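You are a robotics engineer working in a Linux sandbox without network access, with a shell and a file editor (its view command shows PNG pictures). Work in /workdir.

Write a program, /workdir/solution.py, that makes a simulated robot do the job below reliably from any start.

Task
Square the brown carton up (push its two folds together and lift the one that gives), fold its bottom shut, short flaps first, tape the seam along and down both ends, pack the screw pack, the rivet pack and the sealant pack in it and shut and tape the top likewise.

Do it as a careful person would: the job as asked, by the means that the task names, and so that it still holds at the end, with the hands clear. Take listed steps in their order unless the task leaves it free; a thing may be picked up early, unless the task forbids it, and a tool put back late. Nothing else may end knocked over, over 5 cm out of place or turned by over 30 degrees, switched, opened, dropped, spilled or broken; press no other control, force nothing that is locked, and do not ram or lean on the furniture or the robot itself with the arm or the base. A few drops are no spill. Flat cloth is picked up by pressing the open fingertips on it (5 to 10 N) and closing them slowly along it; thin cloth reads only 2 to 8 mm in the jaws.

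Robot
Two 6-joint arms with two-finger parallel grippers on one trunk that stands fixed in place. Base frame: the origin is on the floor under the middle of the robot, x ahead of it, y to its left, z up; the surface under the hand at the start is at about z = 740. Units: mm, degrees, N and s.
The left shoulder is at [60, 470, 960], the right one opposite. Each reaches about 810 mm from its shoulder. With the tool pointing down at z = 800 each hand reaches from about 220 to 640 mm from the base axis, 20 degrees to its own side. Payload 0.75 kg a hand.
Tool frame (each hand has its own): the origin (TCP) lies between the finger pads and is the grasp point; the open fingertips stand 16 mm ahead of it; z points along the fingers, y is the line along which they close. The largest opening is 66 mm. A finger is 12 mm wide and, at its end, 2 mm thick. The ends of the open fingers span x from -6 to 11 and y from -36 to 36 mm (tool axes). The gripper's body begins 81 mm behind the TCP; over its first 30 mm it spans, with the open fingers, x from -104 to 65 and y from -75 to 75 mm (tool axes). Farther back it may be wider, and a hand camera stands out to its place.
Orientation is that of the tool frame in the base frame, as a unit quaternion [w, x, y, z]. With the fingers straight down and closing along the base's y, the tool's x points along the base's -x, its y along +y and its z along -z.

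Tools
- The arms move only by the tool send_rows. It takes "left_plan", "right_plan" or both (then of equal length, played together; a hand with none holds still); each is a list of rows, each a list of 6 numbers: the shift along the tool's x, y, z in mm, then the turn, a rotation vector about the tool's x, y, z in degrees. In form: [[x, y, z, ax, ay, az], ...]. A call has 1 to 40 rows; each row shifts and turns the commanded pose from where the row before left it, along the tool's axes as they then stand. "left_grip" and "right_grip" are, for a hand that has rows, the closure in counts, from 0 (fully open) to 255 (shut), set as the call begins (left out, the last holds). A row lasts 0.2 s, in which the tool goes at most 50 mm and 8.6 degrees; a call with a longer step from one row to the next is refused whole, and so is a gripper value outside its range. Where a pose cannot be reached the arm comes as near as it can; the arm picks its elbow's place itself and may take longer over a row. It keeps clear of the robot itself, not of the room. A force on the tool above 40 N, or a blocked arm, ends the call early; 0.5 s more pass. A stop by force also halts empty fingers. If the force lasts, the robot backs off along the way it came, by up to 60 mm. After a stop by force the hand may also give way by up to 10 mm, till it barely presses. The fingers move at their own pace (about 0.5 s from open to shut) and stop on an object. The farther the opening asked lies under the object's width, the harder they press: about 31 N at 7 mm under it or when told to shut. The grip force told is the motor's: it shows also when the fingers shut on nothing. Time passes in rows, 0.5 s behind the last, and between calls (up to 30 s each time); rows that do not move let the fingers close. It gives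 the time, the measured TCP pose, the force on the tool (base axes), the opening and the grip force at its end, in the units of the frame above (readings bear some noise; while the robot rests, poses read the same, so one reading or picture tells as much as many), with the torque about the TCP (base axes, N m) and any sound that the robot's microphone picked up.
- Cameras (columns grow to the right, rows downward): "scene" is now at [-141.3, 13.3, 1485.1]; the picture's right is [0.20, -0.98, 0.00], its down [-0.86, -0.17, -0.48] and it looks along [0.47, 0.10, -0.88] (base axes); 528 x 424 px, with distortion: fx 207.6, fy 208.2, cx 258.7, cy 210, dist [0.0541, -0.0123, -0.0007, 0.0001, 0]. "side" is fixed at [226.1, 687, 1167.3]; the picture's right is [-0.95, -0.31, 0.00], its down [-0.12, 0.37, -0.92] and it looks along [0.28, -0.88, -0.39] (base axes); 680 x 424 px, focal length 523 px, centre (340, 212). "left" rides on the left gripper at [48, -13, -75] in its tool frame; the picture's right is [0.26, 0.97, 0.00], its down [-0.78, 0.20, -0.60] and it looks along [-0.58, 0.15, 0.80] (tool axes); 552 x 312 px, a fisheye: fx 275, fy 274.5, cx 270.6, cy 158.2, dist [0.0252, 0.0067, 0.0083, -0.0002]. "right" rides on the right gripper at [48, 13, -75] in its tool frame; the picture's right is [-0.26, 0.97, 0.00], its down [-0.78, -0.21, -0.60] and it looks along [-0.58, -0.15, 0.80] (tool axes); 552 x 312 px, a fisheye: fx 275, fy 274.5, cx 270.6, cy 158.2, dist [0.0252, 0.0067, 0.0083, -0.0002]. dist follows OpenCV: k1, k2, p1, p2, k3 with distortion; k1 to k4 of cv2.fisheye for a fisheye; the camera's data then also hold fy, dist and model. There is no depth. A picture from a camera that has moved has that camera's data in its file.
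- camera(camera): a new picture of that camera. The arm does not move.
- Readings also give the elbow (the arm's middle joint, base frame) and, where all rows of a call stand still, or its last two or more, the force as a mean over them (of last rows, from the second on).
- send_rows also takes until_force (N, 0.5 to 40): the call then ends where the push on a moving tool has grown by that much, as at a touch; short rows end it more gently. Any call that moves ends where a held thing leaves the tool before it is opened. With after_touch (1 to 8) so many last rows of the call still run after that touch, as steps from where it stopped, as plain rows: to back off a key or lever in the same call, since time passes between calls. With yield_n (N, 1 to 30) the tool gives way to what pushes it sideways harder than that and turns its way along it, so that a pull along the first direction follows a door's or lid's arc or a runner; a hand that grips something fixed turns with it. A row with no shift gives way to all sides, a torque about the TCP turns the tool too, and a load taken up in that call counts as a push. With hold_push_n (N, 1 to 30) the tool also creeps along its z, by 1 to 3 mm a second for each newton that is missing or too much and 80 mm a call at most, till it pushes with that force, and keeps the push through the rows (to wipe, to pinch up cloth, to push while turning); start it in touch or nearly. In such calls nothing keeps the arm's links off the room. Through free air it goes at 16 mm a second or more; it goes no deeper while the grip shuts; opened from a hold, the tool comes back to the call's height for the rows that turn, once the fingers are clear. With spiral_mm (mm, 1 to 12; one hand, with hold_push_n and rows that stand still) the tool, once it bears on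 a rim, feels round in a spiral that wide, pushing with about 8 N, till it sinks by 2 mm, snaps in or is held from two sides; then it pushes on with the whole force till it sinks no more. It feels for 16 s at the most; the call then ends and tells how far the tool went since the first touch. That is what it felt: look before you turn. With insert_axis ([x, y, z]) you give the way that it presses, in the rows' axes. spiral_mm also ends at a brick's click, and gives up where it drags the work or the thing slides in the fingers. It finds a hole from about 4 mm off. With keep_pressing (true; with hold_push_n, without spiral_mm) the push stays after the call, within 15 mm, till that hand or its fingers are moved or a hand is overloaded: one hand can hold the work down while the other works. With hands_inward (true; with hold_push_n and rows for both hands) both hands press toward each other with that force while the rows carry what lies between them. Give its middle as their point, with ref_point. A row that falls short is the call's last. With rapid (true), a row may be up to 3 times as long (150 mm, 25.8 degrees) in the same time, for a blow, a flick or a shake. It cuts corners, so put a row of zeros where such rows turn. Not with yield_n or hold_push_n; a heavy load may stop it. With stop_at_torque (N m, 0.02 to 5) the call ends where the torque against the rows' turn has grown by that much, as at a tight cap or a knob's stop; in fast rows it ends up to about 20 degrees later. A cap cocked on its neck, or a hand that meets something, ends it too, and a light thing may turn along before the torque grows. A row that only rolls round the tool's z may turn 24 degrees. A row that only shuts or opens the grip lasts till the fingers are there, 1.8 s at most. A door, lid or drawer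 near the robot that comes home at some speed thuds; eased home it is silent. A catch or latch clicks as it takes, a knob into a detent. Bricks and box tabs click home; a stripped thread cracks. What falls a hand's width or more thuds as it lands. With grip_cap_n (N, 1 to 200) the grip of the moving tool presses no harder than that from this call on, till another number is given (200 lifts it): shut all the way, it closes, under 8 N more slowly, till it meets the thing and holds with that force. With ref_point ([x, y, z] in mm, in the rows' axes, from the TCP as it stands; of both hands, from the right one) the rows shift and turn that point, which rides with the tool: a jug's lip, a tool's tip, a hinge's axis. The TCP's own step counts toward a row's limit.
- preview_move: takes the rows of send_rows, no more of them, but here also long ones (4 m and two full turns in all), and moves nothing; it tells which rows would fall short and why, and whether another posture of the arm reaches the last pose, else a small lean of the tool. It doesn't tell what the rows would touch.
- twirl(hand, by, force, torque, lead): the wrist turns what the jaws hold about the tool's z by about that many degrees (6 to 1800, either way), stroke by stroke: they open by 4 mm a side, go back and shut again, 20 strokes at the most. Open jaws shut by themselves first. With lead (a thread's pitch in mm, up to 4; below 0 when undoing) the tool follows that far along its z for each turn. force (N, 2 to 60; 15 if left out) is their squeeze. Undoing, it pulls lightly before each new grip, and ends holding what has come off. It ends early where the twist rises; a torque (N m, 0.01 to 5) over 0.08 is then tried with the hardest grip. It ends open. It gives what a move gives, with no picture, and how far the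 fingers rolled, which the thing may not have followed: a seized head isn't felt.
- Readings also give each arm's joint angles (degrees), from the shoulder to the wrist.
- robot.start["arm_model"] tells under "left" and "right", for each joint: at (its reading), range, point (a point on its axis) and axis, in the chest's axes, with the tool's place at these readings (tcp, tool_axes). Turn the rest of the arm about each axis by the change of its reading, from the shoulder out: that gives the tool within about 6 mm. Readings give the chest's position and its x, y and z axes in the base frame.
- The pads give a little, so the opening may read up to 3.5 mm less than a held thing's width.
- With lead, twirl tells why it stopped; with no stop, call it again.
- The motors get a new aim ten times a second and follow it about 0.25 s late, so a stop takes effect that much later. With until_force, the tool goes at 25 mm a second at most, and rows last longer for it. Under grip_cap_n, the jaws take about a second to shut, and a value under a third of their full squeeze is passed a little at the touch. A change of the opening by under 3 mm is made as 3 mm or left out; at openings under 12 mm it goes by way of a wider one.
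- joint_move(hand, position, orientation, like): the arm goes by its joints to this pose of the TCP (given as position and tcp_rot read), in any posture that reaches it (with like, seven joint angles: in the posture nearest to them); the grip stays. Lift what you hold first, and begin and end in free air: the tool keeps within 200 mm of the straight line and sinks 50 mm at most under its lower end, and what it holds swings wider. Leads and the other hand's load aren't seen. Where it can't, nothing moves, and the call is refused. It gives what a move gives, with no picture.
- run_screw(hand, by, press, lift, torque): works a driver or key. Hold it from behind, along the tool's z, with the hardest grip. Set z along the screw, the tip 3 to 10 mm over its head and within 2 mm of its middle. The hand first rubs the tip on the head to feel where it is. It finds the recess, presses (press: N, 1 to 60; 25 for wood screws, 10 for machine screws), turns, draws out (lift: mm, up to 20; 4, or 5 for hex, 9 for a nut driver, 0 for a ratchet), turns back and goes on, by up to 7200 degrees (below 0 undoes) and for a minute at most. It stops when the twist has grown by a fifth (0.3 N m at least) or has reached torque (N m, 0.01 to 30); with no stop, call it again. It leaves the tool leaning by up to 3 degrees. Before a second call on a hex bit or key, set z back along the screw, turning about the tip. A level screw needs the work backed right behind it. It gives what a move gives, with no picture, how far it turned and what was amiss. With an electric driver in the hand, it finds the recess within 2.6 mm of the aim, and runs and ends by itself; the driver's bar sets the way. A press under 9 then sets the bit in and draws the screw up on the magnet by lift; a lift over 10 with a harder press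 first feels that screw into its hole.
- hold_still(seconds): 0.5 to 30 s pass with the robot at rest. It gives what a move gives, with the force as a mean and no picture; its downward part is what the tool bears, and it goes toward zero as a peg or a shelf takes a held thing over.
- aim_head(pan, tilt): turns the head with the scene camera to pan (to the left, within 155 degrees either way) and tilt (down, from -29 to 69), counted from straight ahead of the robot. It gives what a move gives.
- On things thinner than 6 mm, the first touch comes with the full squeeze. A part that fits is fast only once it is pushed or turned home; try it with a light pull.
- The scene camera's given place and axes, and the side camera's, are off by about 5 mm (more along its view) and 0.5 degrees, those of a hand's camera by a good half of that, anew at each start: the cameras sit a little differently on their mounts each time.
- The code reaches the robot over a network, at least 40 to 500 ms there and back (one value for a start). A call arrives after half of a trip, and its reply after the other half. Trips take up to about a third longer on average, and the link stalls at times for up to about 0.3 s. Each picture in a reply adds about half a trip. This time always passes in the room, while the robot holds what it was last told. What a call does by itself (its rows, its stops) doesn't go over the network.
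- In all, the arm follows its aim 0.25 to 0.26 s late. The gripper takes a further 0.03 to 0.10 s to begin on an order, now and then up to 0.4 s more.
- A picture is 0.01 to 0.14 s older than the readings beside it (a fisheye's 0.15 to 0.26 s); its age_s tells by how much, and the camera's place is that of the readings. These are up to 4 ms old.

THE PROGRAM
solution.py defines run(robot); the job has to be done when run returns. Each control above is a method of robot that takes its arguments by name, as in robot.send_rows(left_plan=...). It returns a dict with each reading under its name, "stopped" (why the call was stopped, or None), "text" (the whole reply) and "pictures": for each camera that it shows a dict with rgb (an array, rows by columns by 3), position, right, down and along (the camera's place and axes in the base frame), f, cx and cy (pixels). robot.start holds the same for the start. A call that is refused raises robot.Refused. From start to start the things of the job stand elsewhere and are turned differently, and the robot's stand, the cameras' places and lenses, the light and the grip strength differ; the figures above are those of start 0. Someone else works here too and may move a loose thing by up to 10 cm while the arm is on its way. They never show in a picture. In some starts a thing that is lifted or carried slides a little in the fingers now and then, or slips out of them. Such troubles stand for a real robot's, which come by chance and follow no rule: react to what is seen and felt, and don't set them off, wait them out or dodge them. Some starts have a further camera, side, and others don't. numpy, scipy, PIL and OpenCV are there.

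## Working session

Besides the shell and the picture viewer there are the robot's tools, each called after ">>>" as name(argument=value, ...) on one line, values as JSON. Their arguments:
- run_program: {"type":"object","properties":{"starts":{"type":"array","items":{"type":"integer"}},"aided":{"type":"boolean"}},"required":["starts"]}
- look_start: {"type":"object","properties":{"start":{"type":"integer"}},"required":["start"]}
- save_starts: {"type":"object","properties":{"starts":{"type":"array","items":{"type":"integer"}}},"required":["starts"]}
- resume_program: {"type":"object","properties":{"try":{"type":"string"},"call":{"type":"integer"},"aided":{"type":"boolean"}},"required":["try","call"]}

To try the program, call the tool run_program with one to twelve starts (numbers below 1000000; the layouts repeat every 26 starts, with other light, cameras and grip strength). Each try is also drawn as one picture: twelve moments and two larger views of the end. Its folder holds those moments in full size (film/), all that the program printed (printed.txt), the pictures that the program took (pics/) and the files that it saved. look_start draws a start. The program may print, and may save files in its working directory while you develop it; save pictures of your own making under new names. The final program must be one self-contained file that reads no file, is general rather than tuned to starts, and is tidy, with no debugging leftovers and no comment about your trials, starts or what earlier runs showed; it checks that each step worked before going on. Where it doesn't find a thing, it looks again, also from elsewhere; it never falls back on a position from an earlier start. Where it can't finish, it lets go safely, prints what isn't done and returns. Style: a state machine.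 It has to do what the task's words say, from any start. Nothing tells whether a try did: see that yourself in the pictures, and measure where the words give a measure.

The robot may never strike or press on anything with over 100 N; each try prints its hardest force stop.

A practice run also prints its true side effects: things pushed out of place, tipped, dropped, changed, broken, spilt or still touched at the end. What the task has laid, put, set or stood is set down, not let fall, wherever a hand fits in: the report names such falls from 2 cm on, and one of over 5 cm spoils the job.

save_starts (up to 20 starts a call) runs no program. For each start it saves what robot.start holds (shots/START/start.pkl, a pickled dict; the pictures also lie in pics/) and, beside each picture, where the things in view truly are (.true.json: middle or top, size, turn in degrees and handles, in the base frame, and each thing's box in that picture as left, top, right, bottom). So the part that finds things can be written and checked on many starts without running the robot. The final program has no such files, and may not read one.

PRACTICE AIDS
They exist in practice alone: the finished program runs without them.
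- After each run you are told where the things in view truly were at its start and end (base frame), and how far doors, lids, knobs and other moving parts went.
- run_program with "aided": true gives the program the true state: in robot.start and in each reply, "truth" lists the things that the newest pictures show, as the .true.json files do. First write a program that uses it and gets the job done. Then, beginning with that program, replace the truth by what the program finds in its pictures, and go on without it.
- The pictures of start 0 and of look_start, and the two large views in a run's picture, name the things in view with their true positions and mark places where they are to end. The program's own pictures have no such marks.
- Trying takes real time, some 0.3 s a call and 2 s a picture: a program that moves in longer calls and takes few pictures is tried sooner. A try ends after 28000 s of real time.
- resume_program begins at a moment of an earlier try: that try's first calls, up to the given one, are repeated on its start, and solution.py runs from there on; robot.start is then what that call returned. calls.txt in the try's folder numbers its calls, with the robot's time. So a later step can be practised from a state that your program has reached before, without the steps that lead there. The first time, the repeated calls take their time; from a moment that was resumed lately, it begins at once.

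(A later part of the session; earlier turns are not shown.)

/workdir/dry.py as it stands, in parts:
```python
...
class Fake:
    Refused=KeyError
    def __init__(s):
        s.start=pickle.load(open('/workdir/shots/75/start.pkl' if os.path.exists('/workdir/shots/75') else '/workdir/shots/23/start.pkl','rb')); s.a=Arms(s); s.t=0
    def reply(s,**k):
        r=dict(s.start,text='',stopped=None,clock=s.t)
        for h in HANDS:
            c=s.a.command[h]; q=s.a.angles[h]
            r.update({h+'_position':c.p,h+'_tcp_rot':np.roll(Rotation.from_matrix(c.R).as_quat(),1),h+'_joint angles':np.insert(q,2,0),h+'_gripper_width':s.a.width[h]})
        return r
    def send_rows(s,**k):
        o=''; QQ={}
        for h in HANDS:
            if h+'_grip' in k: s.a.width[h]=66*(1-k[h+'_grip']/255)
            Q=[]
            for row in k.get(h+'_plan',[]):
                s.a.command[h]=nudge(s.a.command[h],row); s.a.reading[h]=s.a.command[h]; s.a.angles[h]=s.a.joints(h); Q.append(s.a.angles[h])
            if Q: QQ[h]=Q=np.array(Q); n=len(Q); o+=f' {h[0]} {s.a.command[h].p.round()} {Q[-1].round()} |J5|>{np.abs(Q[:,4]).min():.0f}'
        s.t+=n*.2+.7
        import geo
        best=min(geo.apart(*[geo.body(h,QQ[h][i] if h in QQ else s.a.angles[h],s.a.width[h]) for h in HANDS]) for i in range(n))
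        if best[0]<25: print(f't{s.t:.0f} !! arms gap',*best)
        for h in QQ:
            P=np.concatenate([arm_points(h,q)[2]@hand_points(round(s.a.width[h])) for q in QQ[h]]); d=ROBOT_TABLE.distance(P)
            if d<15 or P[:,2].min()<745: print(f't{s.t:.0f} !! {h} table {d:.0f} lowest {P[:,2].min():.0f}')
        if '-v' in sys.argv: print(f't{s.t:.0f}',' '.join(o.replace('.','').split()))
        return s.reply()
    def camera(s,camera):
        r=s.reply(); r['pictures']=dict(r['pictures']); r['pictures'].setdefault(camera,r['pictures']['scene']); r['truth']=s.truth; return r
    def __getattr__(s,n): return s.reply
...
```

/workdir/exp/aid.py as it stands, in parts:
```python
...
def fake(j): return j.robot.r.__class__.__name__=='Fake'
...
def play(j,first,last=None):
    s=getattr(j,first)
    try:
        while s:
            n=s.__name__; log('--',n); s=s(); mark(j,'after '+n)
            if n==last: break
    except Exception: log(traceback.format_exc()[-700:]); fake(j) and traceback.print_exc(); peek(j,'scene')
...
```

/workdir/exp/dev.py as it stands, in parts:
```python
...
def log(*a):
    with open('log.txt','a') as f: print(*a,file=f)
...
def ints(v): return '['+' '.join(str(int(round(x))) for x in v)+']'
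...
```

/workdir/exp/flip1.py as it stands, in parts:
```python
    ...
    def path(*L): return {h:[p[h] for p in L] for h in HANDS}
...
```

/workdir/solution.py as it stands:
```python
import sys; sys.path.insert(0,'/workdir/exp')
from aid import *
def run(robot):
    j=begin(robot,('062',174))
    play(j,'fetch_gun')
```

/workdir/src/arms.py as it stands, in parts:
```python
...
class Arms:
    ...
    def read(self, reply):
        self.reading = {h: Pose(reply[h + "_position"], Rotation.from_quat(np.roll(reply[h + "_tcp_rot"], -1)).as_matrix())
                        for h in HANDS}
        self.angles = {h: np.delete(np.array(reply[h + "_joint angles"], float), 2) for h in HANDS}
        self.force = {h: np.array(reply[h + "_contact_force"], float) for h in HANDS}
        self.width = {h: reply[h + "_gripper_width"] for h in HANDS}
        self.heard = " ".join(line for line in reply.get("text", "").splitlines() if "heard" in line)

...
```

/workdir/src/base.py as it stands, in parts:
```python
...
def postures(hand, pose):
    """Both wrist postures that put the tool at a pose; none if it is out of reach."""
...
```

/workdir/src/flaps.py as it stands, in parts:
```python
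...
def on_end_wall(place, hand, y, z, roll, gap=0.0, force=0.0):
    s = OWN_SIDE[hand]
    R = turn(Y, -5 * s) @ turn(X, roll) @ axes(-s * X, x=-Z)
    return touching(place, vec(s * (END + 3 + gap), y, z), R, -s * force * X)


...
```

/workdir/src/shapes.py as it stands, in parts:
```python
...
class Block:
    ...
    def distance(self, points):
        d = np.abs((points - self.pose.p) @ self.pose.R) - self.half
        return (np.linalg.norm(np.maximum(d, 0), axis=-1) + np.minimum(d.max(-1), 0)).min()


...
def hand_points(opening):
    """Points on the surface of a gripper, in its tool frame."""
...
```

```bash
kill -- -$(cat /tmp/bash_jobs.1000/5a6443893250/pid); cd /workdir && python3 - <<'E'
s=open('exp/aid.py').read()
s=s.replace("        while s:\n","        for _ in range(45):\n            if not s: break\n")
s+='''_take=Job.take
def take(j,*a,**k):
    if fake(j): j.robot.r.least=20
    r=_take(j,*a,**k); log('      take',r)
    if fake(j): j.robot.r.least=3
    return r
Job.take=take
'''
open('exp/aid.py','w').write(s)
s=open('dry.py').read()
s=s.replace("s.a.width[h]=66*(1-k[h+'_grip']/255)","s.a.width[h]=max(s.least,66*(1-k[h+'_grip']/255))").replace("    Refused=KeyError\n","    Refused=KeyError; least=3\n").replace("        s.t+=n*.2+.7\n","        s.t+=n*.2+.7; assert s.t<1500\n")
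open('dry.py','w').write(s)
E
timeout 120 ./dry.py -v 2>&1| cut -c1-150 | awk 'NR>27' | head -70
```

```text
  File "/workdir/src/arms.py", line 77, in leg
    raise Trouble(f"the {h} hand cannot get to {goal.p.round()}")
dev.Trouble: the right hand cannot get to [ 406. -292.  891.]
t6 r [ 409 -599 1019] [-21 3 94 1 83 145] |J5|>83
t8 r [ 406 -598 830] [-21 17 115 1 48 145] |J5|>48
t9 r [ 405 -598 815] [-21 19 115 1 46 145] |J5|>46
t10 r [ 410 -598 808] [-20 20 115 1 44 144] |J5|>44
t12 r [ 410 -598 778] [-20 24 116 1 39 144] |J5|>39
t13 r [ 410 -598 778] [-20 24 116 1 39 144] |J5|>39
t16 r [ 409 -599 1033] [-21 1 93 1 83 145] |J5|>42
t22 r [ 492 -508 1039] [ -5 -10 116 1 31 0] |J5|>31
t25 r [ 488 -508 930] [ -5 -0 127 0 13 0] |J5|>13
t28 r [ 485 -511 927] [ -5 19 147 1 -75 1] |J5|>2
t30 r [ 489 -510 1097] [ -5 -13 140 1 -40 0] |J5|>40
t33 r [ 452 -461 1007] [ -8 -2 152 -20 -63 47] |J5|>37
t36 r [ 444 -419 1010] [ 3 -4 154 -11 -62 54] |J5|>62
t38 r [ 446 -419 1070] [ 3 -16 150 -13 -48 61] |J5|>48
t46 r [ 424 -302 1123] [ 39 -21 138 50 -39 -47] |J5|>28
t51 r [ 404 -203 1117] [ 58 -9 127 68 -53 -63] |J5|>40
t54 l [462 -41 981] [ 35 54 47 76 73 -96] |J5|>46
t56 l [457 -35 909] [ 35 57 51 74 71 -100] |J5|>71
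t60 r [ 370 -27 1120] [ 75 17 94 81 -67 -87] |J5|>55
t64 r [ 361 16 1118] [ 77 24 83 83 -68 -97] |J5|>67
t68 r [ 365 55 1078] [ 78 36 72 83 -71 -127] |J5|>69
t70 r [ 362 71 1024] [ 79 43 70 81 -72 -127] |J5|>71
t72 r [ 346 94 1027] [ 80 45 65 83 -72 -119] |J5|>72
t79 l [ 374 466 1182] [ -1 -16 85 3 93 -1] |J5|>71
t82 r [ 346 92 1070] [ 80 42 63 85 -71 -101] |J5|>71
t86 r [ 422 -322 1204] [ 35 -29 129 66 -27 -64] |J5|>27
t95 r [ 411 -599 1014] [-21 3 95 1 81 145] |J5|>2
t101 r [ 405 -598 772] [-21 25 117 1 39 145] |J5|>39
t102 r [ 405 -598 772] [-21 25 117 1 39 145] |J5|>39
t108 r [ 374 -468 1182] [ -0 -16 84 1 94 -0] |J5|>44
t114 l [416 64 931] [ 35 30 115 -49 -62 72] |J5|>1 r [ 491 -363 924] [-11 43 89 73 102 -89] |J5|>95
t116 l [434 4 896] [ 40 41 102 -43 -58 70] |J5|>58 r [ 480 -301 888] [ -3 45 93 77 95 -94] |J5|>95
t118 l [417 -25 903] [ 43 42 99 -43 -57 71] |J5|>57 r [ 463 -260 890] [ 2 44 94 78 94 -95] |J5|>94
dry ok, time 118
```

```bash
cd /workdir && cat > /tmp/t.py <<'E'
import sys; sys.path.insert(0,'/workdir/exp')
from aid import *
for h in HANDS:
  for name,y,z,rolls in (('1a',45,146,(-90,-65,-45)),('1b',-40,134,(0,25,45)),('2a',-8,129,(-90,90)),('2b',-40,74,(0,180))):
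    for r in rolls:
        P=on_end_wall(WORK_PLACE,h,y,z,r); B=P@hand_points(66); print(h[0],name,r,*[ints(q) for q in postures(h,P)],round(B[:,2].min()),round(ROBOT_TABLE.distance(B)))
E
python3 /tmp/t.py
```

```text
l 1a -90 [42 40 104 139 57 -68] [42 40 104 -41 -57 112] 825 138
l 1a -65 [42 40 105 139 56 -93] [42 40 105 -41 -56 87] 822 141
l 1a -45 [42 40 105 139 56 -113] [42 40 105 -41 -56 67] 829 138
l 1b 0 [53 38 114 154 59 -168] [53 38 114 -26 -59 12] 822 54
l 1b 25 [53 38 114 155 59 167] [53 38 114 -25 -59 -13] 818 59
l 1b 45 [53 38 114 155 59 147] [53 38 114 -25 -59 -33] 817 54
l 2a -90 [48 40 110 149 59 -75] [48 40 110 -31 -59 105] 808 84
l 2a 90 [49 40 111 150 59 104] [49 40 111 -30 -59 -76] 808 35
l 2b 0 [53 48 111 156 65 -171] [53 48 111 -24 -65 9] 762 49
l 2b 180 [53 49 110 156 66 8] [53 49 110 -24 -66 -172] 715 49
r 1a -90 [1 49 84 77 97 -45] [1 49 84 -103 -97 135] 825 254
r 1a -65 [1 49 84 77 97 -70] [1 49 84 -103 -97 110] 822 253
r 1a -45 [1 49 85 77 97 -90] [1 49 85 -103 -97 90] 829 254
r 1b 0 [-2 40 108 73 95 -149] [-2 40 108 -107 -95 31] 822 162
r 1b 25 [-2 40 108 73 95 -175] [-2 40 108 -107 -95 5] 818 161
r 1b 45 [-2 40 108 73 95 165] [-2 40 108 -107 -95 -15] 817 163
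r 2a -90 [-1 45 98 74 95 -55] [-1 45 98 -106 -95 125] 808 201
r 2a 90 [-1 44 100 74 95 124] [-1 44 100 -106 -95 -56] 808 162
r 2b 0 [-2 50 104 73 93 -155] [-2 50 104 -107 -93 25] 762 160
r 2b 180 [-2 51 103 73 93 24] [-2 51 103 -107 -93 -156] 715 160
```

```bash
cd /workdir && ls && cat src/ORDER && wc -l src/*.py && cat solution.py && cat exp/aid.py && cat dry.py
```

```text
dry.py
exp
last.sh
mont.py
pics
runs
shots
solution.py
src
src_bak7
start0
summ.py
touch.py
v
base arms view shapes calib fit flaps senses job
  155 src/arms.py
  138 src/base.py
  178 src/calib.py
  112 src/fit.py
   99 src/flaps.py
  310 src/job.py
   95 src/senses.py
  107 src/shapes.py
   78 src/view.py
 1272 total
import sys; sys.path.insert(0,'/workdir/exp')
from aid import *
def run(robot):
    j=begin(robot,('062',174))
    play(j,'fetch_gun')
# truth-backed seeing and a runner with checkpoints
from geo import *
import dev, traceback
def fake(j): return j.robot.r.__class__.__name__=='Fake'
def truth_carton(S,old=None,off=-3*X):
    t=S['brown carton']; f=vec(*t['centre'])+off
    th=next((S[k]['now'] for k in('left wall','right wall') if k in S),180-S['back wall']['now'] if 'back wall' in S else 90)
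    ang=lambda names:[S[n+' flap']['now'] if n+' flap' in S else (old.upper[k] if old else 0) for k,n in enumerate(names)]
    if t['tilt']<20: return Carton(on_bench(*f[:2],t['yaw'])@Pose((85*cosd(th),0,0)),1,th,old.upper if old else [0]*4)
    yaw=wrap(t['yaw']+80,180)-80; P=on_bench(*f[:2],yaw); half=vec(85*cosd(th),85*sind(th)+1.8,0)
    if abs(wrap(t['yaw']-yaw))<90 and f[2]>830: return Carton(P@Pose(half),0,th,ang(['left bottom','right bottom','front bottom','back bottom']),0)
    return Carton(P@Pose(half*(1,-1,1)),0,180-th,ang(['left top','right top','back top','front top']),90)
def offset(j): return getattr(j,'off',-3*X)
_fc=dev.find_carton; _ft=dev.find_thing; SHARES=[]
def _w(f):
    def g(*a,**k): r=f(*a,**k); SHARES.append(round(r[1],2)); return r
    return g
dev.find_carton=_w(_fc); dev.find_thing=_w(_ft)
def shares(): o=' '.join(map(str,SHARES)); SHARES.clear(); return o
_see_carton=Job.see_carton
def see_carton(j,*a,**k):
    c=j.carton.but(**k)
    if fake(j): j.carton=c; return c
    try: n=_see_carton(j,*a,**k)
    finally: tell(j)
    d=c.place.inv()@n.place; o=f'      carton {ints(n.place.p[:2])} y{yaw_of(n.place):.0f} c{n.corner:.0f} moved {ints([*d.p[:2],yaw_of(d)])} fit {shares()}'
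    if 'brown carton' in j.robot.seen:
        T=truth_carton(j.robot.seen,c,offset(j)); e=T.place.inv()@n.place; o+=f' err {ints([*e.p[:2],yaw_of(e),n.corner-T.corner])}'
    log(o); return n
Job.see_carton=see_carton
def report(j,n):
    t=j.robot.seen.get(n if n!=GUN else 'red tape gun'); P=j.things[n]
    return f' {n[:3]} {ints([*P.p,yaw_of(P)])}'+(f' err {ints([*(P.p-t["centre"]-offset(j))[:2],wrap(yaw_of(P)-t["yaw"]-90*(n!=GUN),180)])}' if t else '')
_see=Job.see
def see(j,*names):
    if fake(j):
        for n in names: j.things.setdefault(n,on_bench(443,-568,16)+29*Z if n==GUN else Pose(RESTS[list(PACKS).index(n)]))
        return
    try: _see(j,*names)
    finally: log('     ',*[report(j,n) for n in names if n in j.things],'fit',shares())
Job.see=see
_closely=Job.see_closely
def see_closely(j,n,h):
    if fake(j): return True
    P=j.things[n]; r=_closely(j,n,h); log('      close',report(j,n),'moved',ints((j.things[n].p-P.p)[:2]),'fit',shares()); return r
Job.see_closely=see_closely
_see_flat=Job.see_flat
def see_flat(j):
    if fake(j): j.flat=FLAT_PLACE if hasattr(j,'_f') else j.flat; j._f=1; return j.flat
    r=_see_flat(j); tell(j); return r
Job.see_flat=see_flat
def play(j,first,last=None):
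    s=getattr(j,first)
    try:
        for _ in range(45):
            if not s: break
            n=s.__name__; log('--',n); s=s(); mark(j,'after '+n)
            if n==last: break
    except Exception: log(traceback.format_exc()[-700:]); fake(j) and traceback.print_exc(); peek(j,'scene')
PANEL=[s+p for s in 'LRNF' for p in ('wall','up','low')]
def near(hand,T,w,carton,lim=8,skip=()):
    o=[]; B=carton.panels()
    for n,c in hand_parts(hand,w).items():
        p=T@cloud(c,9)
        o+=[f'{n}/{k}:{d:.0f}' for k,b in zip(PANEL,B) if (d:=b.distance(p))<lim and f'{n[:3]}/{k}' not in skip]
    return ' '.join(o)
_take=Job.take
def take(j,*a,**k):
    if fake(j): j.robot.r.least=20
    r=_take(j,*a,**k); log('      take',r)
    if fake(j): j.robot.r.least=3
    return r
Job.take=take
#!/usr/bin/env python3
# kinematic dry run of solution.py: prints the joint angles after each move with -v
import sys,os,runpy; sys.path.insert(0,'/workdir/exp'); os.makedirs('/tmp/dry',exist_ok=True); os.chdir('/tmp/dry'); open('log.txt','w')
import dev; from dev import *
class Fake:
    Refused=KeyError; least=3
    def __init__(s):
        s.start=pickle.load(open('/workdir/shots/75/start.pkl' if os.path.exists('/workdir/shots/75') else '/workdir/shots/23/start.pkl','rb')); s.a=Arms(s); s.t=0
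    def reply(s,**k):
        r=dict(s.start,text='',stopped=None,clock=s.t)
        for h in HANDS:
            c=s.a.command[h]; q=s.a.angles[h]
            r.update({h+'_position':c.p,h+'_tcp_rot':np.roll(Rotation.from_matrix(c.R).as_quat(),1),h+'_joint angles':np.insert(q,2,0),h+'_gripper_width':s.a.width[h]})
        return r
    def send_rows(s,**k):
        o=''; QQ={}
        for h in HANDS:
            if h+'_grip' in k: s.a.width[h]=max(s.least,66*(1-k[h+'_grip']/255))
            Q=[]
            for row in k.get(h+'_plan',[]):
                s.a.command[h]=nudge(s.a.command[h],row); s.a.reading[h]=s.a.command[h]; s.a.angles[h]=s.a.joints(h); Q.append(s.a.angles[h])
            if Q: QQ[h]=Q=np.array(Q); n=len(Q); o+=f' {h[0]} {s.a.command[h].p.round()} {Q[-1].round()} |J5|>{np.abs(Q[:,4]).min():.0f}'
        s.t+=n*.2+.7; assert s.t<1500
        import geo
        best=min(geo.apart(*[geo.body(h,QQ[h][i] if h in QQ else s.a.angles[h],s.a.width[h]) for h in HANDS]) for i in range(n))
        if best[0]<25: print(f't{s.t:.0f} !! arms gap',*best)
        for h in QQ:
            P=np.concatenate([arm_points(h,q)[2]@hand_points(round(s.a.width[h])) for q in QQ[h]]); d=ROBOT_TABLE.distance(P)
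            if d<15 or P[:,2].min()<745: print(f't{s.t:.0f} !! {h} table {d:.0f} lowest {P[:,2].min():.0f}')
        if '-v' in sys.argv: print(f't{s.t:.0f}',' '.join(o.replace('.','').split()))
        return s.reply()
    def camera(s,camera):
        r=s.reply(); r['pictures']=dict(r['pictures']); r['pictures'].setdefault(camera,r['pictures']['scene']); r['truth']=s.truth; return r
    def __getattr__(s,n): return s.reply
F=Fake(); b=dev.begin
def begin(robot,resume=None):
    F.truth=[]
    if resume: F.truth=[t for f in sorted(glob.glob(f'/workdir/runs/{resume[0]}*/p[0-9]*.pkl')) if int(f.split('/p')[-1][:3])<=resume[1] for t in pickle.load(open(f,'rb'))['truth'].values()]
    j=b(robot,resume); F.a.command=dict(j.arms.command); F.a.angles=dict(j.arms.angles)
    F.a.reading=dict(F.a.command)
    for h in HANDS: F.a.angles[h]=F.a.joints(h)
    j.arms.read(F.reply()); return j
dev.begin=begin
runpy.run_path('/workdir/solution.py')['run'](F); print('dry ok, time',round(F.t))
```

```bash
cd /workdir && cat src/job.py
```

```text
# ---------------------------------------------------------------- the job

FLAT_PLACE, WORK_PLACE = on_bench(432, -110, -80), on_bench(410, -145, -75)
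RESTS = [vec(80, y, TABLE) for y in (-90, 0, 90)]
SLOTS = {"screw pack": (-48, 42), "rivet pack": (58, 40), "sealant pack": (0, -32)}
LEANS = (0, -8, 8, -16, 16, -25, 25, -35, 35)
GUN_STAND = Pose((498, -509, BENCH + 197), axes((-1, 0.09, 0), x=-Z)) @ Pose(-GUN_HANDLE)
LEVEL, WRIST_UP = vec(0, 0, 100, 0, 0, 0), vec(0, 0, 100, -90, -90, 0)


class Job(Senses):
    """The state machine: each state does one step, checks it and returns the next state."""

    def __init__(self, robot):
        super().__init__(robot)
        self.unpacked = list(PACKS)

    def easiest(self, options, others, rise):
        """Of (cost, hand, pose, ...) the cheapest that can be reached from above and keeps the hand clear of other things."""
        for _, hand, pose, *rest in sorted(options, key=lambda option: option[0]):
            body = pose @ hand_points(OPEN)
            postures = [self.arms.solve(hand, pose + up * Z, PARK, margin=5) for up in (0, rise)]
            if all(q is not None and q[2] > 28 and q[4] > 15 for q in postures) and body[:, 2].min() > pose.p[2] - 24 and clearance(body, others) > 6:
                return hand, pose, *rest
        raise Trouble("no hand can get at it")

    def others(self, name):
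        return [pack_block(other, self.things[other]) for other in self.unpacked if other != name]

    def take(self, name, hand, grasp, rise, opening=OPEN):
        """Picks a thing up, the tool posed as `grasp` in its frame. False if it was no longer there or did not come along."""
        arms, pose = self.arms, self.things[name] @ grasp
        arms.go(42, grip={hand: OPEN}, **{hand: arms.posture(hand, pose + rise * Z)})
        arms.settle(hand)
        arms.go(20, **{hand: pose + 60 * Z})
        if self.see_closely(name, hand):
            pose = self.things[name] @ grasp
            arms.go(grip={hand: opening}, **{hand: pose + 45 * Z})
            arms.steer(**{hand: [pose + 32 * Z, pose + 2 * Z]})
            if np.linalg.norm(arms.at(hand).p - pose.p) < 10:
                arms.go(grip={hand: SHUT}, wait=2)
                if arms.move(20, **{hand: pose + rise * Z}) and arms.width[hand] > 10:
                    return True
        arms.go(25, grip={hand: opening}, **{hand: [pose + rise * Z, PARK]})
        return False

    def put(self, hand, pose, rise):
        arms = self.arms
        arms.go(30, **{hand: arms.posture(hand, pose + rise * Z)})
        arms.go(15, **{hand: pose + 15 * Z})
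        arms.steer(**{hand: [pose]})
        arms.go(grip={hand: min(arms.width[hand] + 14, OPEN)}, wait=1)
        arms.go(20, **{hand: pose + rise * Z})
        arms.go(42, **{hand: PARK})

    def clear_bench(self):
        """Sets the packs aside on the robot's own table, one at a time."""
        self.see(*self.unpacked)
        waiting = [name for name in self.unpacked if self.things[name].p[2] < TABLE]
        if not waiting:
            return self.shift_flat
        name = min(waiting, key=lambda name: self.things[name].p[0])
        pack, others = self.things[name], self.others(name)
        hand, pose, pitch, roll = self.easiest([(abs(pitch) + 4 * abs(lean) + 5 * (pose := on_pack(pack, pitch, lean, roll)).R[0, 0], hand, pose, pitch, roll)
                                                for hand, pitch, lean, roll in itertools.product(HANDS, range(-54, 55, 9), LEANS, (0, 180))], others, 150)
        free = [Pose(p, turn(Z, yaw)) for p in RESTS for yaw in (0, 180, -25, 25, 155, 205) if clearance(p[None] + 20 * Z, others) > 45]
        _, down = self.easiest([(np.linalg.norm(rotvec(pose.R.T @ (down := on_pack(rest, pitch, 0, roll)).R)) / 20 - 50 * abs(rest.R[0, 0]) + rest.p[1] / 10, hand, down)
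                                for rest in free], others, 70)
        if self.take(name, hand, pack.inv() @ pose, 150):
            self.put(hand, down, 70)
        return self.clear_bench

    def shift_flat(self):
        """Slides the flat carton to where both hands reach its folds: pressed in the middle it shifts, near its end it turns."""
        arms, flat = self.arms, self.see_flat()
        shift, twist = FLAT_PLACE @ (100, 0, 0) - flat @ (100, 0, 0), wrap(yaw_of(FLAT_PLACE) - yaw_of(flat))
        log(shift, twist)
        if np.linalg.norm(shift) < 18 and abs(twist) < 5:
            return self.square
        if np.linalg.norm(shift) > (18 if abs(twist) < 5 else 50):
            way = [flat @ (75, 0, 15) + share * (shift + 10 * unit(shift)) for share in np.linspace(0, 1, 5)]
        else:
            way = [flat.about(flat @ (100, 0, 0), Z, share * (twist + 4 * np.sign(twist))) @ (240, 0, 15) for share in np.linspace(0, 1, 5)]
        arms.go(42, grip=dict(right=SHUT), right=arms.posture("right", on_flat(way[0] + 50 * Z)))
        arms.go(10, right=[on_flat(way[0]), on_flat(way[0], -7 * Z), *[on_flat(b, 3 * unit(b - a) - 7 * Z) for a, b in zip(way, way[1:])],
                           on_flat(way[-1], -7 * Z), on_flat(way[-1] + 10 * Z)])
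        arms.go(42, right=[on_flat(way[-1] + 80 * Z), PARK])
        return self.shift_flat

    def square(self):
        """Pushes the flat carton's folds together and lifts the right one, past the right angle so that it stays open."""
        arms, flat = self.arms, self.flat
        beside = lambda gap, height: dict(left=on_left_fold(flat, gap, height), right=on_right_fold(flat, 3, 11, gap=gap) + height * Z)
        arms.go(grip=dict(left=45, right=45), **{h: arms.posture(h, pose) for h, pose in beside(16, 70).items()})
        arms.settle(*HANDS)
        arms.go(15, **beside(12, 8))
        arms.go(4, left=[on_left_fold(flat, 12, force=-3 * Z), on_left_fold(flat, force=3 * X - 3 * Z)], right=[beside(g, 0)["right"] for g in (12, 0)])

        def lift(step, *stages):
            arms.go(step, left=[on_left_fold(flat, tilt=13 + 37 * ramp(c, 20, 85), force=f * X - 3 * Z) for c, _, f in stages],
                    right=[on_right_fold(flat, *stage) for stage in stages])
            peek(self, 'side')
            return np.linalg.norm(arms.at("left") @ FINGERTIP - arms.at("right") @ vec(-5, 0, 7))

        span = lift(4, (3, 11, 10), (3, 11, 18))
        shrunk = span - lift(5, (7, 12, 18), (12, 18, 17), (22, 25, 12), (36, 28, 7))
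        log(span, shrunk)
        arc = ((36, 28), (48, 25), (60, 10), (72, -3), (85, -10), (97, -15))
        lift(8, *[(c, tilt, 3) for c, tilt in arc[1:]], *[(c, tilt, 1) for c, tilt in arc[-2::-1]], (30, 25, 0))
        arms.go(25, left=[on_left_fold(flat, 10, 30), on_left_fold(flat, 20, 120)], right=[on_right_fold(flat, 30, 25, gap=15) + up * Z for up in (10, 120)])
        arms.go(42, left=PARK, right=PARK)
        self.carton = Carton(flat @ Pose((85 * cosd(34), 0, 0)), lying=1, corner=34)
        self.see_carton((-12, -6, 0, 6))
        return self.stand

    def stand(self):
        """Takes the lying carton by the upper one of its bottom flaps and stands it up, bottom uppermost."""
        arms, lying = self.arms, self.carton
        pinch = pinching(lying, "right")
        scoop = [pinch.about(pinch.p, lying.place.R[:, 0], -pitch) + lying.place.R @ (0, depth, up) for pitch, depth, up in
                 ((45, -62, 110), (45, -62, 8), (32, -25, -2), (16, 0, -2))]
        arms.go(42, grip=dict(right=50), right=arms.posture("right", scoop[0], vec(70, 0, 140, -100, 60, 50)))
        arms.go(12, right=scoop[1]); peek(self, 'side')
        arms.go(12, right=scoop[2:]); peek(self, 'side')
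        arms.go(grip=dict(right=SHUT), wait=3)
        peek(self, 'side')
        corner = lying.corner + 10
        self.carton = Carton(WORK_PLACE @ Pose((85 * cosd(corner) - 15, 0, 0)), corner=corner)
        end = pinching(self.carton, "right")
        way = {r: scoop[-1].toward(end, (r - 16) / 74) for r in (18, 30, 45, 68, 90)}
        arms.go(15, 5, right=[pose + (BENCH + 221 * sind(r) + 170 * sind(corner + 10) * cosd(r) + 15 - pose.p[2]) * Z for r, pose in way.items()])
        arms.go(5, right=end)
        self.see_carton((-8, 0, 8))
        return self.overfold

    def overfold(self):
        """Shifts the long walls past the right angle, so that the carton stays nearly square."""
        arms, carton = self.arms, self.carton
        pinch = pinching(carton, "left")
        arms.go(42, grip=dict(left=40), left=arms.posture("left", pinch + 60 * Z))
        arms.go(12, left=pinch)
        arms.go(grip=dict(left=SHUT), wait=3); peek(self, 'side')
        shapes = [Carton(WORK_PLACE @ Pose((x, 0, up)), corner=corner) for corner, x, up in
                  ((60, 25, 3), (80, 5, 3), (100, 0, 3), (115, 5, 3), (128, 12, 3), (110, 5, 3), (90, 0, 3), (80, 0, 0))]
        for part in (shapes[:5], shapes[5:]):
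          arms.go(8, **{h: [pinching(shape, h) for shape in part] for h in HANDS}); peek(self, 'side')
        arms.go(grip=dict(left=30), wait=2, right=pinching(shapes[-1], "right").pushing(-5 * Z))
        arms.go(20, left=[pinching(shapes[-1], "left") + 50 * Z, on_short_flap(shapes[-1].top(), "left", 0, 22, gap=70) + 50 * Z])
        self.carton = shapes[-1]
        self.see_carton()
        return self.fold_left

    def crease(self, *hands):
        """Bends short flaps all the way in, so that they no longer stand up, and takes the long flaps with the fingers on the short ones."""
        arms, angles = self.arms, (0, 15, 30, 45, 60, 80, 104)
        holder, = set(HANDS) - set(hands) or [None]
        top = self.carton.top() @ Pose((OWN_SIDE.get(holder, 0) * 85 * cosd(self.carton.corner), 0, 0))
        aside = lambda angle: OWN_SIDE.get(holder, 0) * 22 * ramp(angle, 60, 25)
        hold = {holder: [arms.aim(holder).pushing(top.R @ (-3 * OWN_SIDE[holder] * cosd(a) * (a > 0), 0, -5)) for a in angles]} if holder else {}
        arms.go(grip={h: 56 for h in hands}, **{h: arms.posture(h, on_short_flap(top, h, 0, aside(0), gap=50) + 50 * Z) for h in hands})
        arms.settle(*hands)
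        arms.go(12, **{h: [on_short_flap(top, h, 0, aside(0), gap=gap) for gap in (50, 4)] for h in hands})
        arms.go(7, **{h: [on_short_flap(top, h, a, aside(a), force=3.5 * (a > 0)) for a in angles] for h in hands}, **hold)
        peek(self, 'scene')
        arms.go(15, **{h: [on_short_flap(top, h, 75), on_short_flap(top, h, 50), on_short_flap(top, h, -10, tilt=55), forking(top, h, -10) + -10 * Z] for h in hands})
        arms.go(8, grip={h: 40 for h in hands}, **{h: [forking(top, h, 50), forking(top, h, 75, 2), forking(top, h, 90, 3)] for h in hands})
        peek(self, 'scene', *hands)
        arms.go(grip={h: SHUT for h in hands}, wait=3)
        self.see_carton(corner=90, upper=(85, 85 * ("right" in hands), 0, 0))

    def fold_left(self):
        self.crease("left")
        return self.fold_right

    def fold_right(self):
        arms, pinch = self.arms, self.arms.aim("right")
        arms.go(grip=dict(right=30), wait=2, right=pinch)
        arms.go(20, right=pinch + 85 * Z)
        self.crease("right")
        return self.fold_long

    def fold_long(self):
        """Bends the long flaps in over the short ones; then one hand after the other lets go and pushes its flap down."""
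        arms, top = self.arms, self.carton.top()
        grips = {h: arms.aim(h) for h in HANDS}
        bent = lambda h, angle: grips[h].about(top @ (0, OWN_SIDE[h] * SIDE, BOARD), top.R[:, 0], OWN_SIDE[h] * angle)
        arms.go(swing=3, **{h: [bent(h, a).pushing(-4 * Z) for a in (15, 30, 45, 52)] for h in HANDS})
        for hand, spread in (("right", SHUT), ("left", OPEN)):
            loose, before = bent(hand, 35) + 6 * Z, on_long_flap(top, hand, 0, spread)
            arms.go(swing=4, **{hand: loose})
            arms.go(grip={hand: 16}, wait=1)
            arms.go(15, **{hand: [loose.back(45), loose.back(85)]})
            peek(self, 'scene', 'side')
            arms.go(20, grip={hand: spread}, **{hand: [before + OWN_SIDE[hand] * 60 * top.R[:, 0], before]})
            make_way = dict(left=[bent("left", a).pushing(-8 * Z) for a in (48, 40, 25, 20, 20)]) if hand == "right" else {}
            arms.go(7, **{hand: [on_long_flap(top, hand, a, spread, force=f) for a, f in ((25, 0), (45, 3), (65, 6), (80, 9), (90, 15))]}, **make_way)
            peek(self, 'scene', 'side')
        arms.go(right=[on_long_flap(top, "right", 90), on_long_flap(top, "right", 90) + 100 * Z, PARK])
        self.see_carton(upper=[90] * 4)
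        return self.fetch_gun

    def fetch_gun(self):
        """Picks the tape gun up by its handle, and stands it on its roller to turn it square between the fingers."""
        arms = self.arms
        self.see(GUN)
        if not self.take(GUN, "right", holding_gun(Pose()), 250, 44):
            return self.fetch_gun
        arms.go(25, 6, right=arms.posture("right", holding_gun(GUN_STAND + 90 * Z, 48), LEVEL))
        arms.go(10, right=[carrying_gun(GUN_STAND + 10 * Z, 48), holding_gun(GUN_STAND, 48).pushing(-5 * Z)])
        arms.go(swing=4, right=[holding_gun(GUN_STAND, droop).pushing(-5 * Z) for droop in (36, 24, 12, 0)])
        arms.go(right=carrying_gun(GUN_STAND + 140 * Z))
        peek(self, 'scene', 'side')
        return self.tape

    def tape(self):
        """Rolls the tape up the right end, along the seam and down the left end; the left hand holds the carton all the while."""
        arms, top, wall, r = self.arms, self.carton.top(), END + BOARD / 2 + ROLLER_RADIUS, ROLLER_RADIUS

        def roll(step, *stages):
            arms.go(step, 4, right=[rolling(top, *stage) for stage in stages])
            peek(self, 'side')

        roll(25, (wall + 60, 20, -30), (wall + 30, -58, -35))
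        roll(4, (wall, -58, -35), (wall, -58, -35, (-6, 0)))
        roll(6, (wall, -12, -35, (-6, 2)))
        roll(6, (wall, -10, -35), (wall + 4, 10, -30), (wall - 8, r + 14, -15), (105, r + 10, -5), (105, r, 0), (105, r, 0, (0, -6)))
        roll(6, (20, r, 5, (-2, -6)), (20, r, 5, (0, -9)))
        straddle = arms.aim("left")
        arms.go(grip=dict(left=30), left=[straddle, straddle + 40 * Z, arms.posture("left", on_far_corner(top, 28))])
        arms.go(6, left=[on_far_corner(top), on_far_corner(top, force=14)])
        roll(12, (-110, r, 20, (0, -5)))
        roll(3, (-wall - 2, 10, 25, (0, -3)))
        roll(6, (-wall - 4, -12, 40), (-wall, -12, 42, (2, 0)), (-wall, -12, 42, (5, 0)))
        roll(6, (-wall, -35, 46, (5, 0)), (-wall, -55, 48, (5, 0)))
        roll(15, (-wall, -55, 48), (-wall - 14, -55, 48))
        arms.go(left=[on_far_corner(top), *[on_far_corner(top, up) + top.R @ (x, y, 0) for x, y, up in ((0, 0, 18), (-105, 52, 18), (-305, 52, 53))], PARK])
        roll(15, (-200, -45, 25), (-215, -45, 25))
        roll(25, (-200, 60, 20), (120, 80, 0))
        return self.return_gun

    def return_gun(self):
        arms, pose = self.arms, holding_gun(self.things[GUN])
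        arms.go(25, 6, right=[carrying_gun(GUN_STAND + 200 * Z), arms.posture("right", pose + 240 * Z)])
        arms.go(10, right=pose + 2 * Z)
        arms.go(grip=dict(right=44), wait=2)
        arms.go(right=[pose + 120 * Z, PARK])
        self.see_carton()
        return self.tip_over if self.unpacked else None

    def roll_over(self, y, z, roll, then):
        """Takes the carton by its end walls at y, z and gives it a quarter turn toward the robot, after which it is as `then`."""
        arms, carton = self.arms, self.carton
        corners = carton.place.inv() @ np.concatenate([panel.corners() for panel in carton.panels()]) - (0, y, z)
        height = lambda angle: -(corners @ turn(X, angle)[2]).min()
        begin, end = carton.place @ Pose((0, y, 0)), WORK_PLACE @ Pose((0, -40, 0))

        def hold(step, *stages):
            arms.go(step, 4, **{h: [on_end_wall(begin.toward(end, angle / 90), h, 0, height(angle) + up, roll + angle, gap, force)
                                    for angle, up, gap, force in stages] for h in HANDS})
            peek(self, 'side')

        arms.go(grip={h: OPEN for h in HANDS}, **{h: arms.posture(h, on_end_wall(begin, h, 0, z + 40, roll, 70), WRIST_UP) for h in HANDS})
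        arms.settle(*HANDS)
        hold(20, (0, 0, 40, 0), (0, 0, 10, 0))
        hold(3, (0, 0, 0, 0), (0, 0, 0, 14))
        hold(10, *[(angle, 14, 0, 14) for angle in range(0, 91, 15)], (90, 0, 0, 14))
        hold(12, (90, 0, 0, 0), (90, 5, 35, 0), (90, 40, 70, 0))
        self.carton = then
        self.see_carton(place=end @ Pose((0, z + BENCH - carton.pose().p[2], 0)))

    def tip_over(self):
        self.roll_over(45, 146, -45, self.carton.but(lying=1))
        return self.set_upright

    def set_upright(self):
        self.roll_over(22, 129, -90, self.carton.but(lying=0, upper=[0] * 4, lower=90))
        self.park(*HANDS)
        return self.pack

    def pack(self):
        """Puts the next pack in. The hand nearly fills the carton, so it leans, and sets the pack down on one edge."""
        name = self.unpacked[0]
        self.see(*self.unpacked)
        pack, place = self.things[name], self.see_carton().place
        body, slot = hand_points(2 * PACKS[name][1] + 12), Pose((*SLOTS[name], 2 * BOARD))

        def inside(pitch, lean, roll):
            return on_pack(slot, pitch, 0, roll).about(slot @ (0, -np.sign(lean) * PACKS[name][1], 0), X, lean)

        def room(way):
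            points = inside(*way) @ body
            gaps = (END - 12, SIDE) - np.abs(points[points[:, 2] < 2 * RIM + FLAP + 25, :2]).max(0)
            return gaps.min() + gaps.sum() / 10

        ways = [way for way in itertools.product(range(-36, 37, 4), range(-20, 21, 4), (0, 180))
                if all(self.arms.solve("right", place @ inside(*way) + up * Z, PARK, margin=12) is not None for up in (0, 215))]
        pitch, lean, roll = way = max(ways, key=room)
        log(name, way, room(way))
        _, pose = self.easiest([(abs(lean) + (pose := on_pack(pack @ Pose(R=turn(Z, end)), pitch, lean, roll)).R[1, 0], "right", pose)
                                for lean in LEANS for end in (0, 180)], self.others(name), 70)
        if self.take(name, "right", pack.inv() @ pose, 70):
            self.arms.go(30, right=Pose((150, -200, TABLE + 200), pose.R))
            self.put("right", place @ inside(*way), 215)
            self.unpacked.remove(name)
        return self.pack if self.unpacked else self.fold_top

    def fold_top(self):
        self.see_carton()
        self.crease(*HANDS)
        return self.fold_long
```

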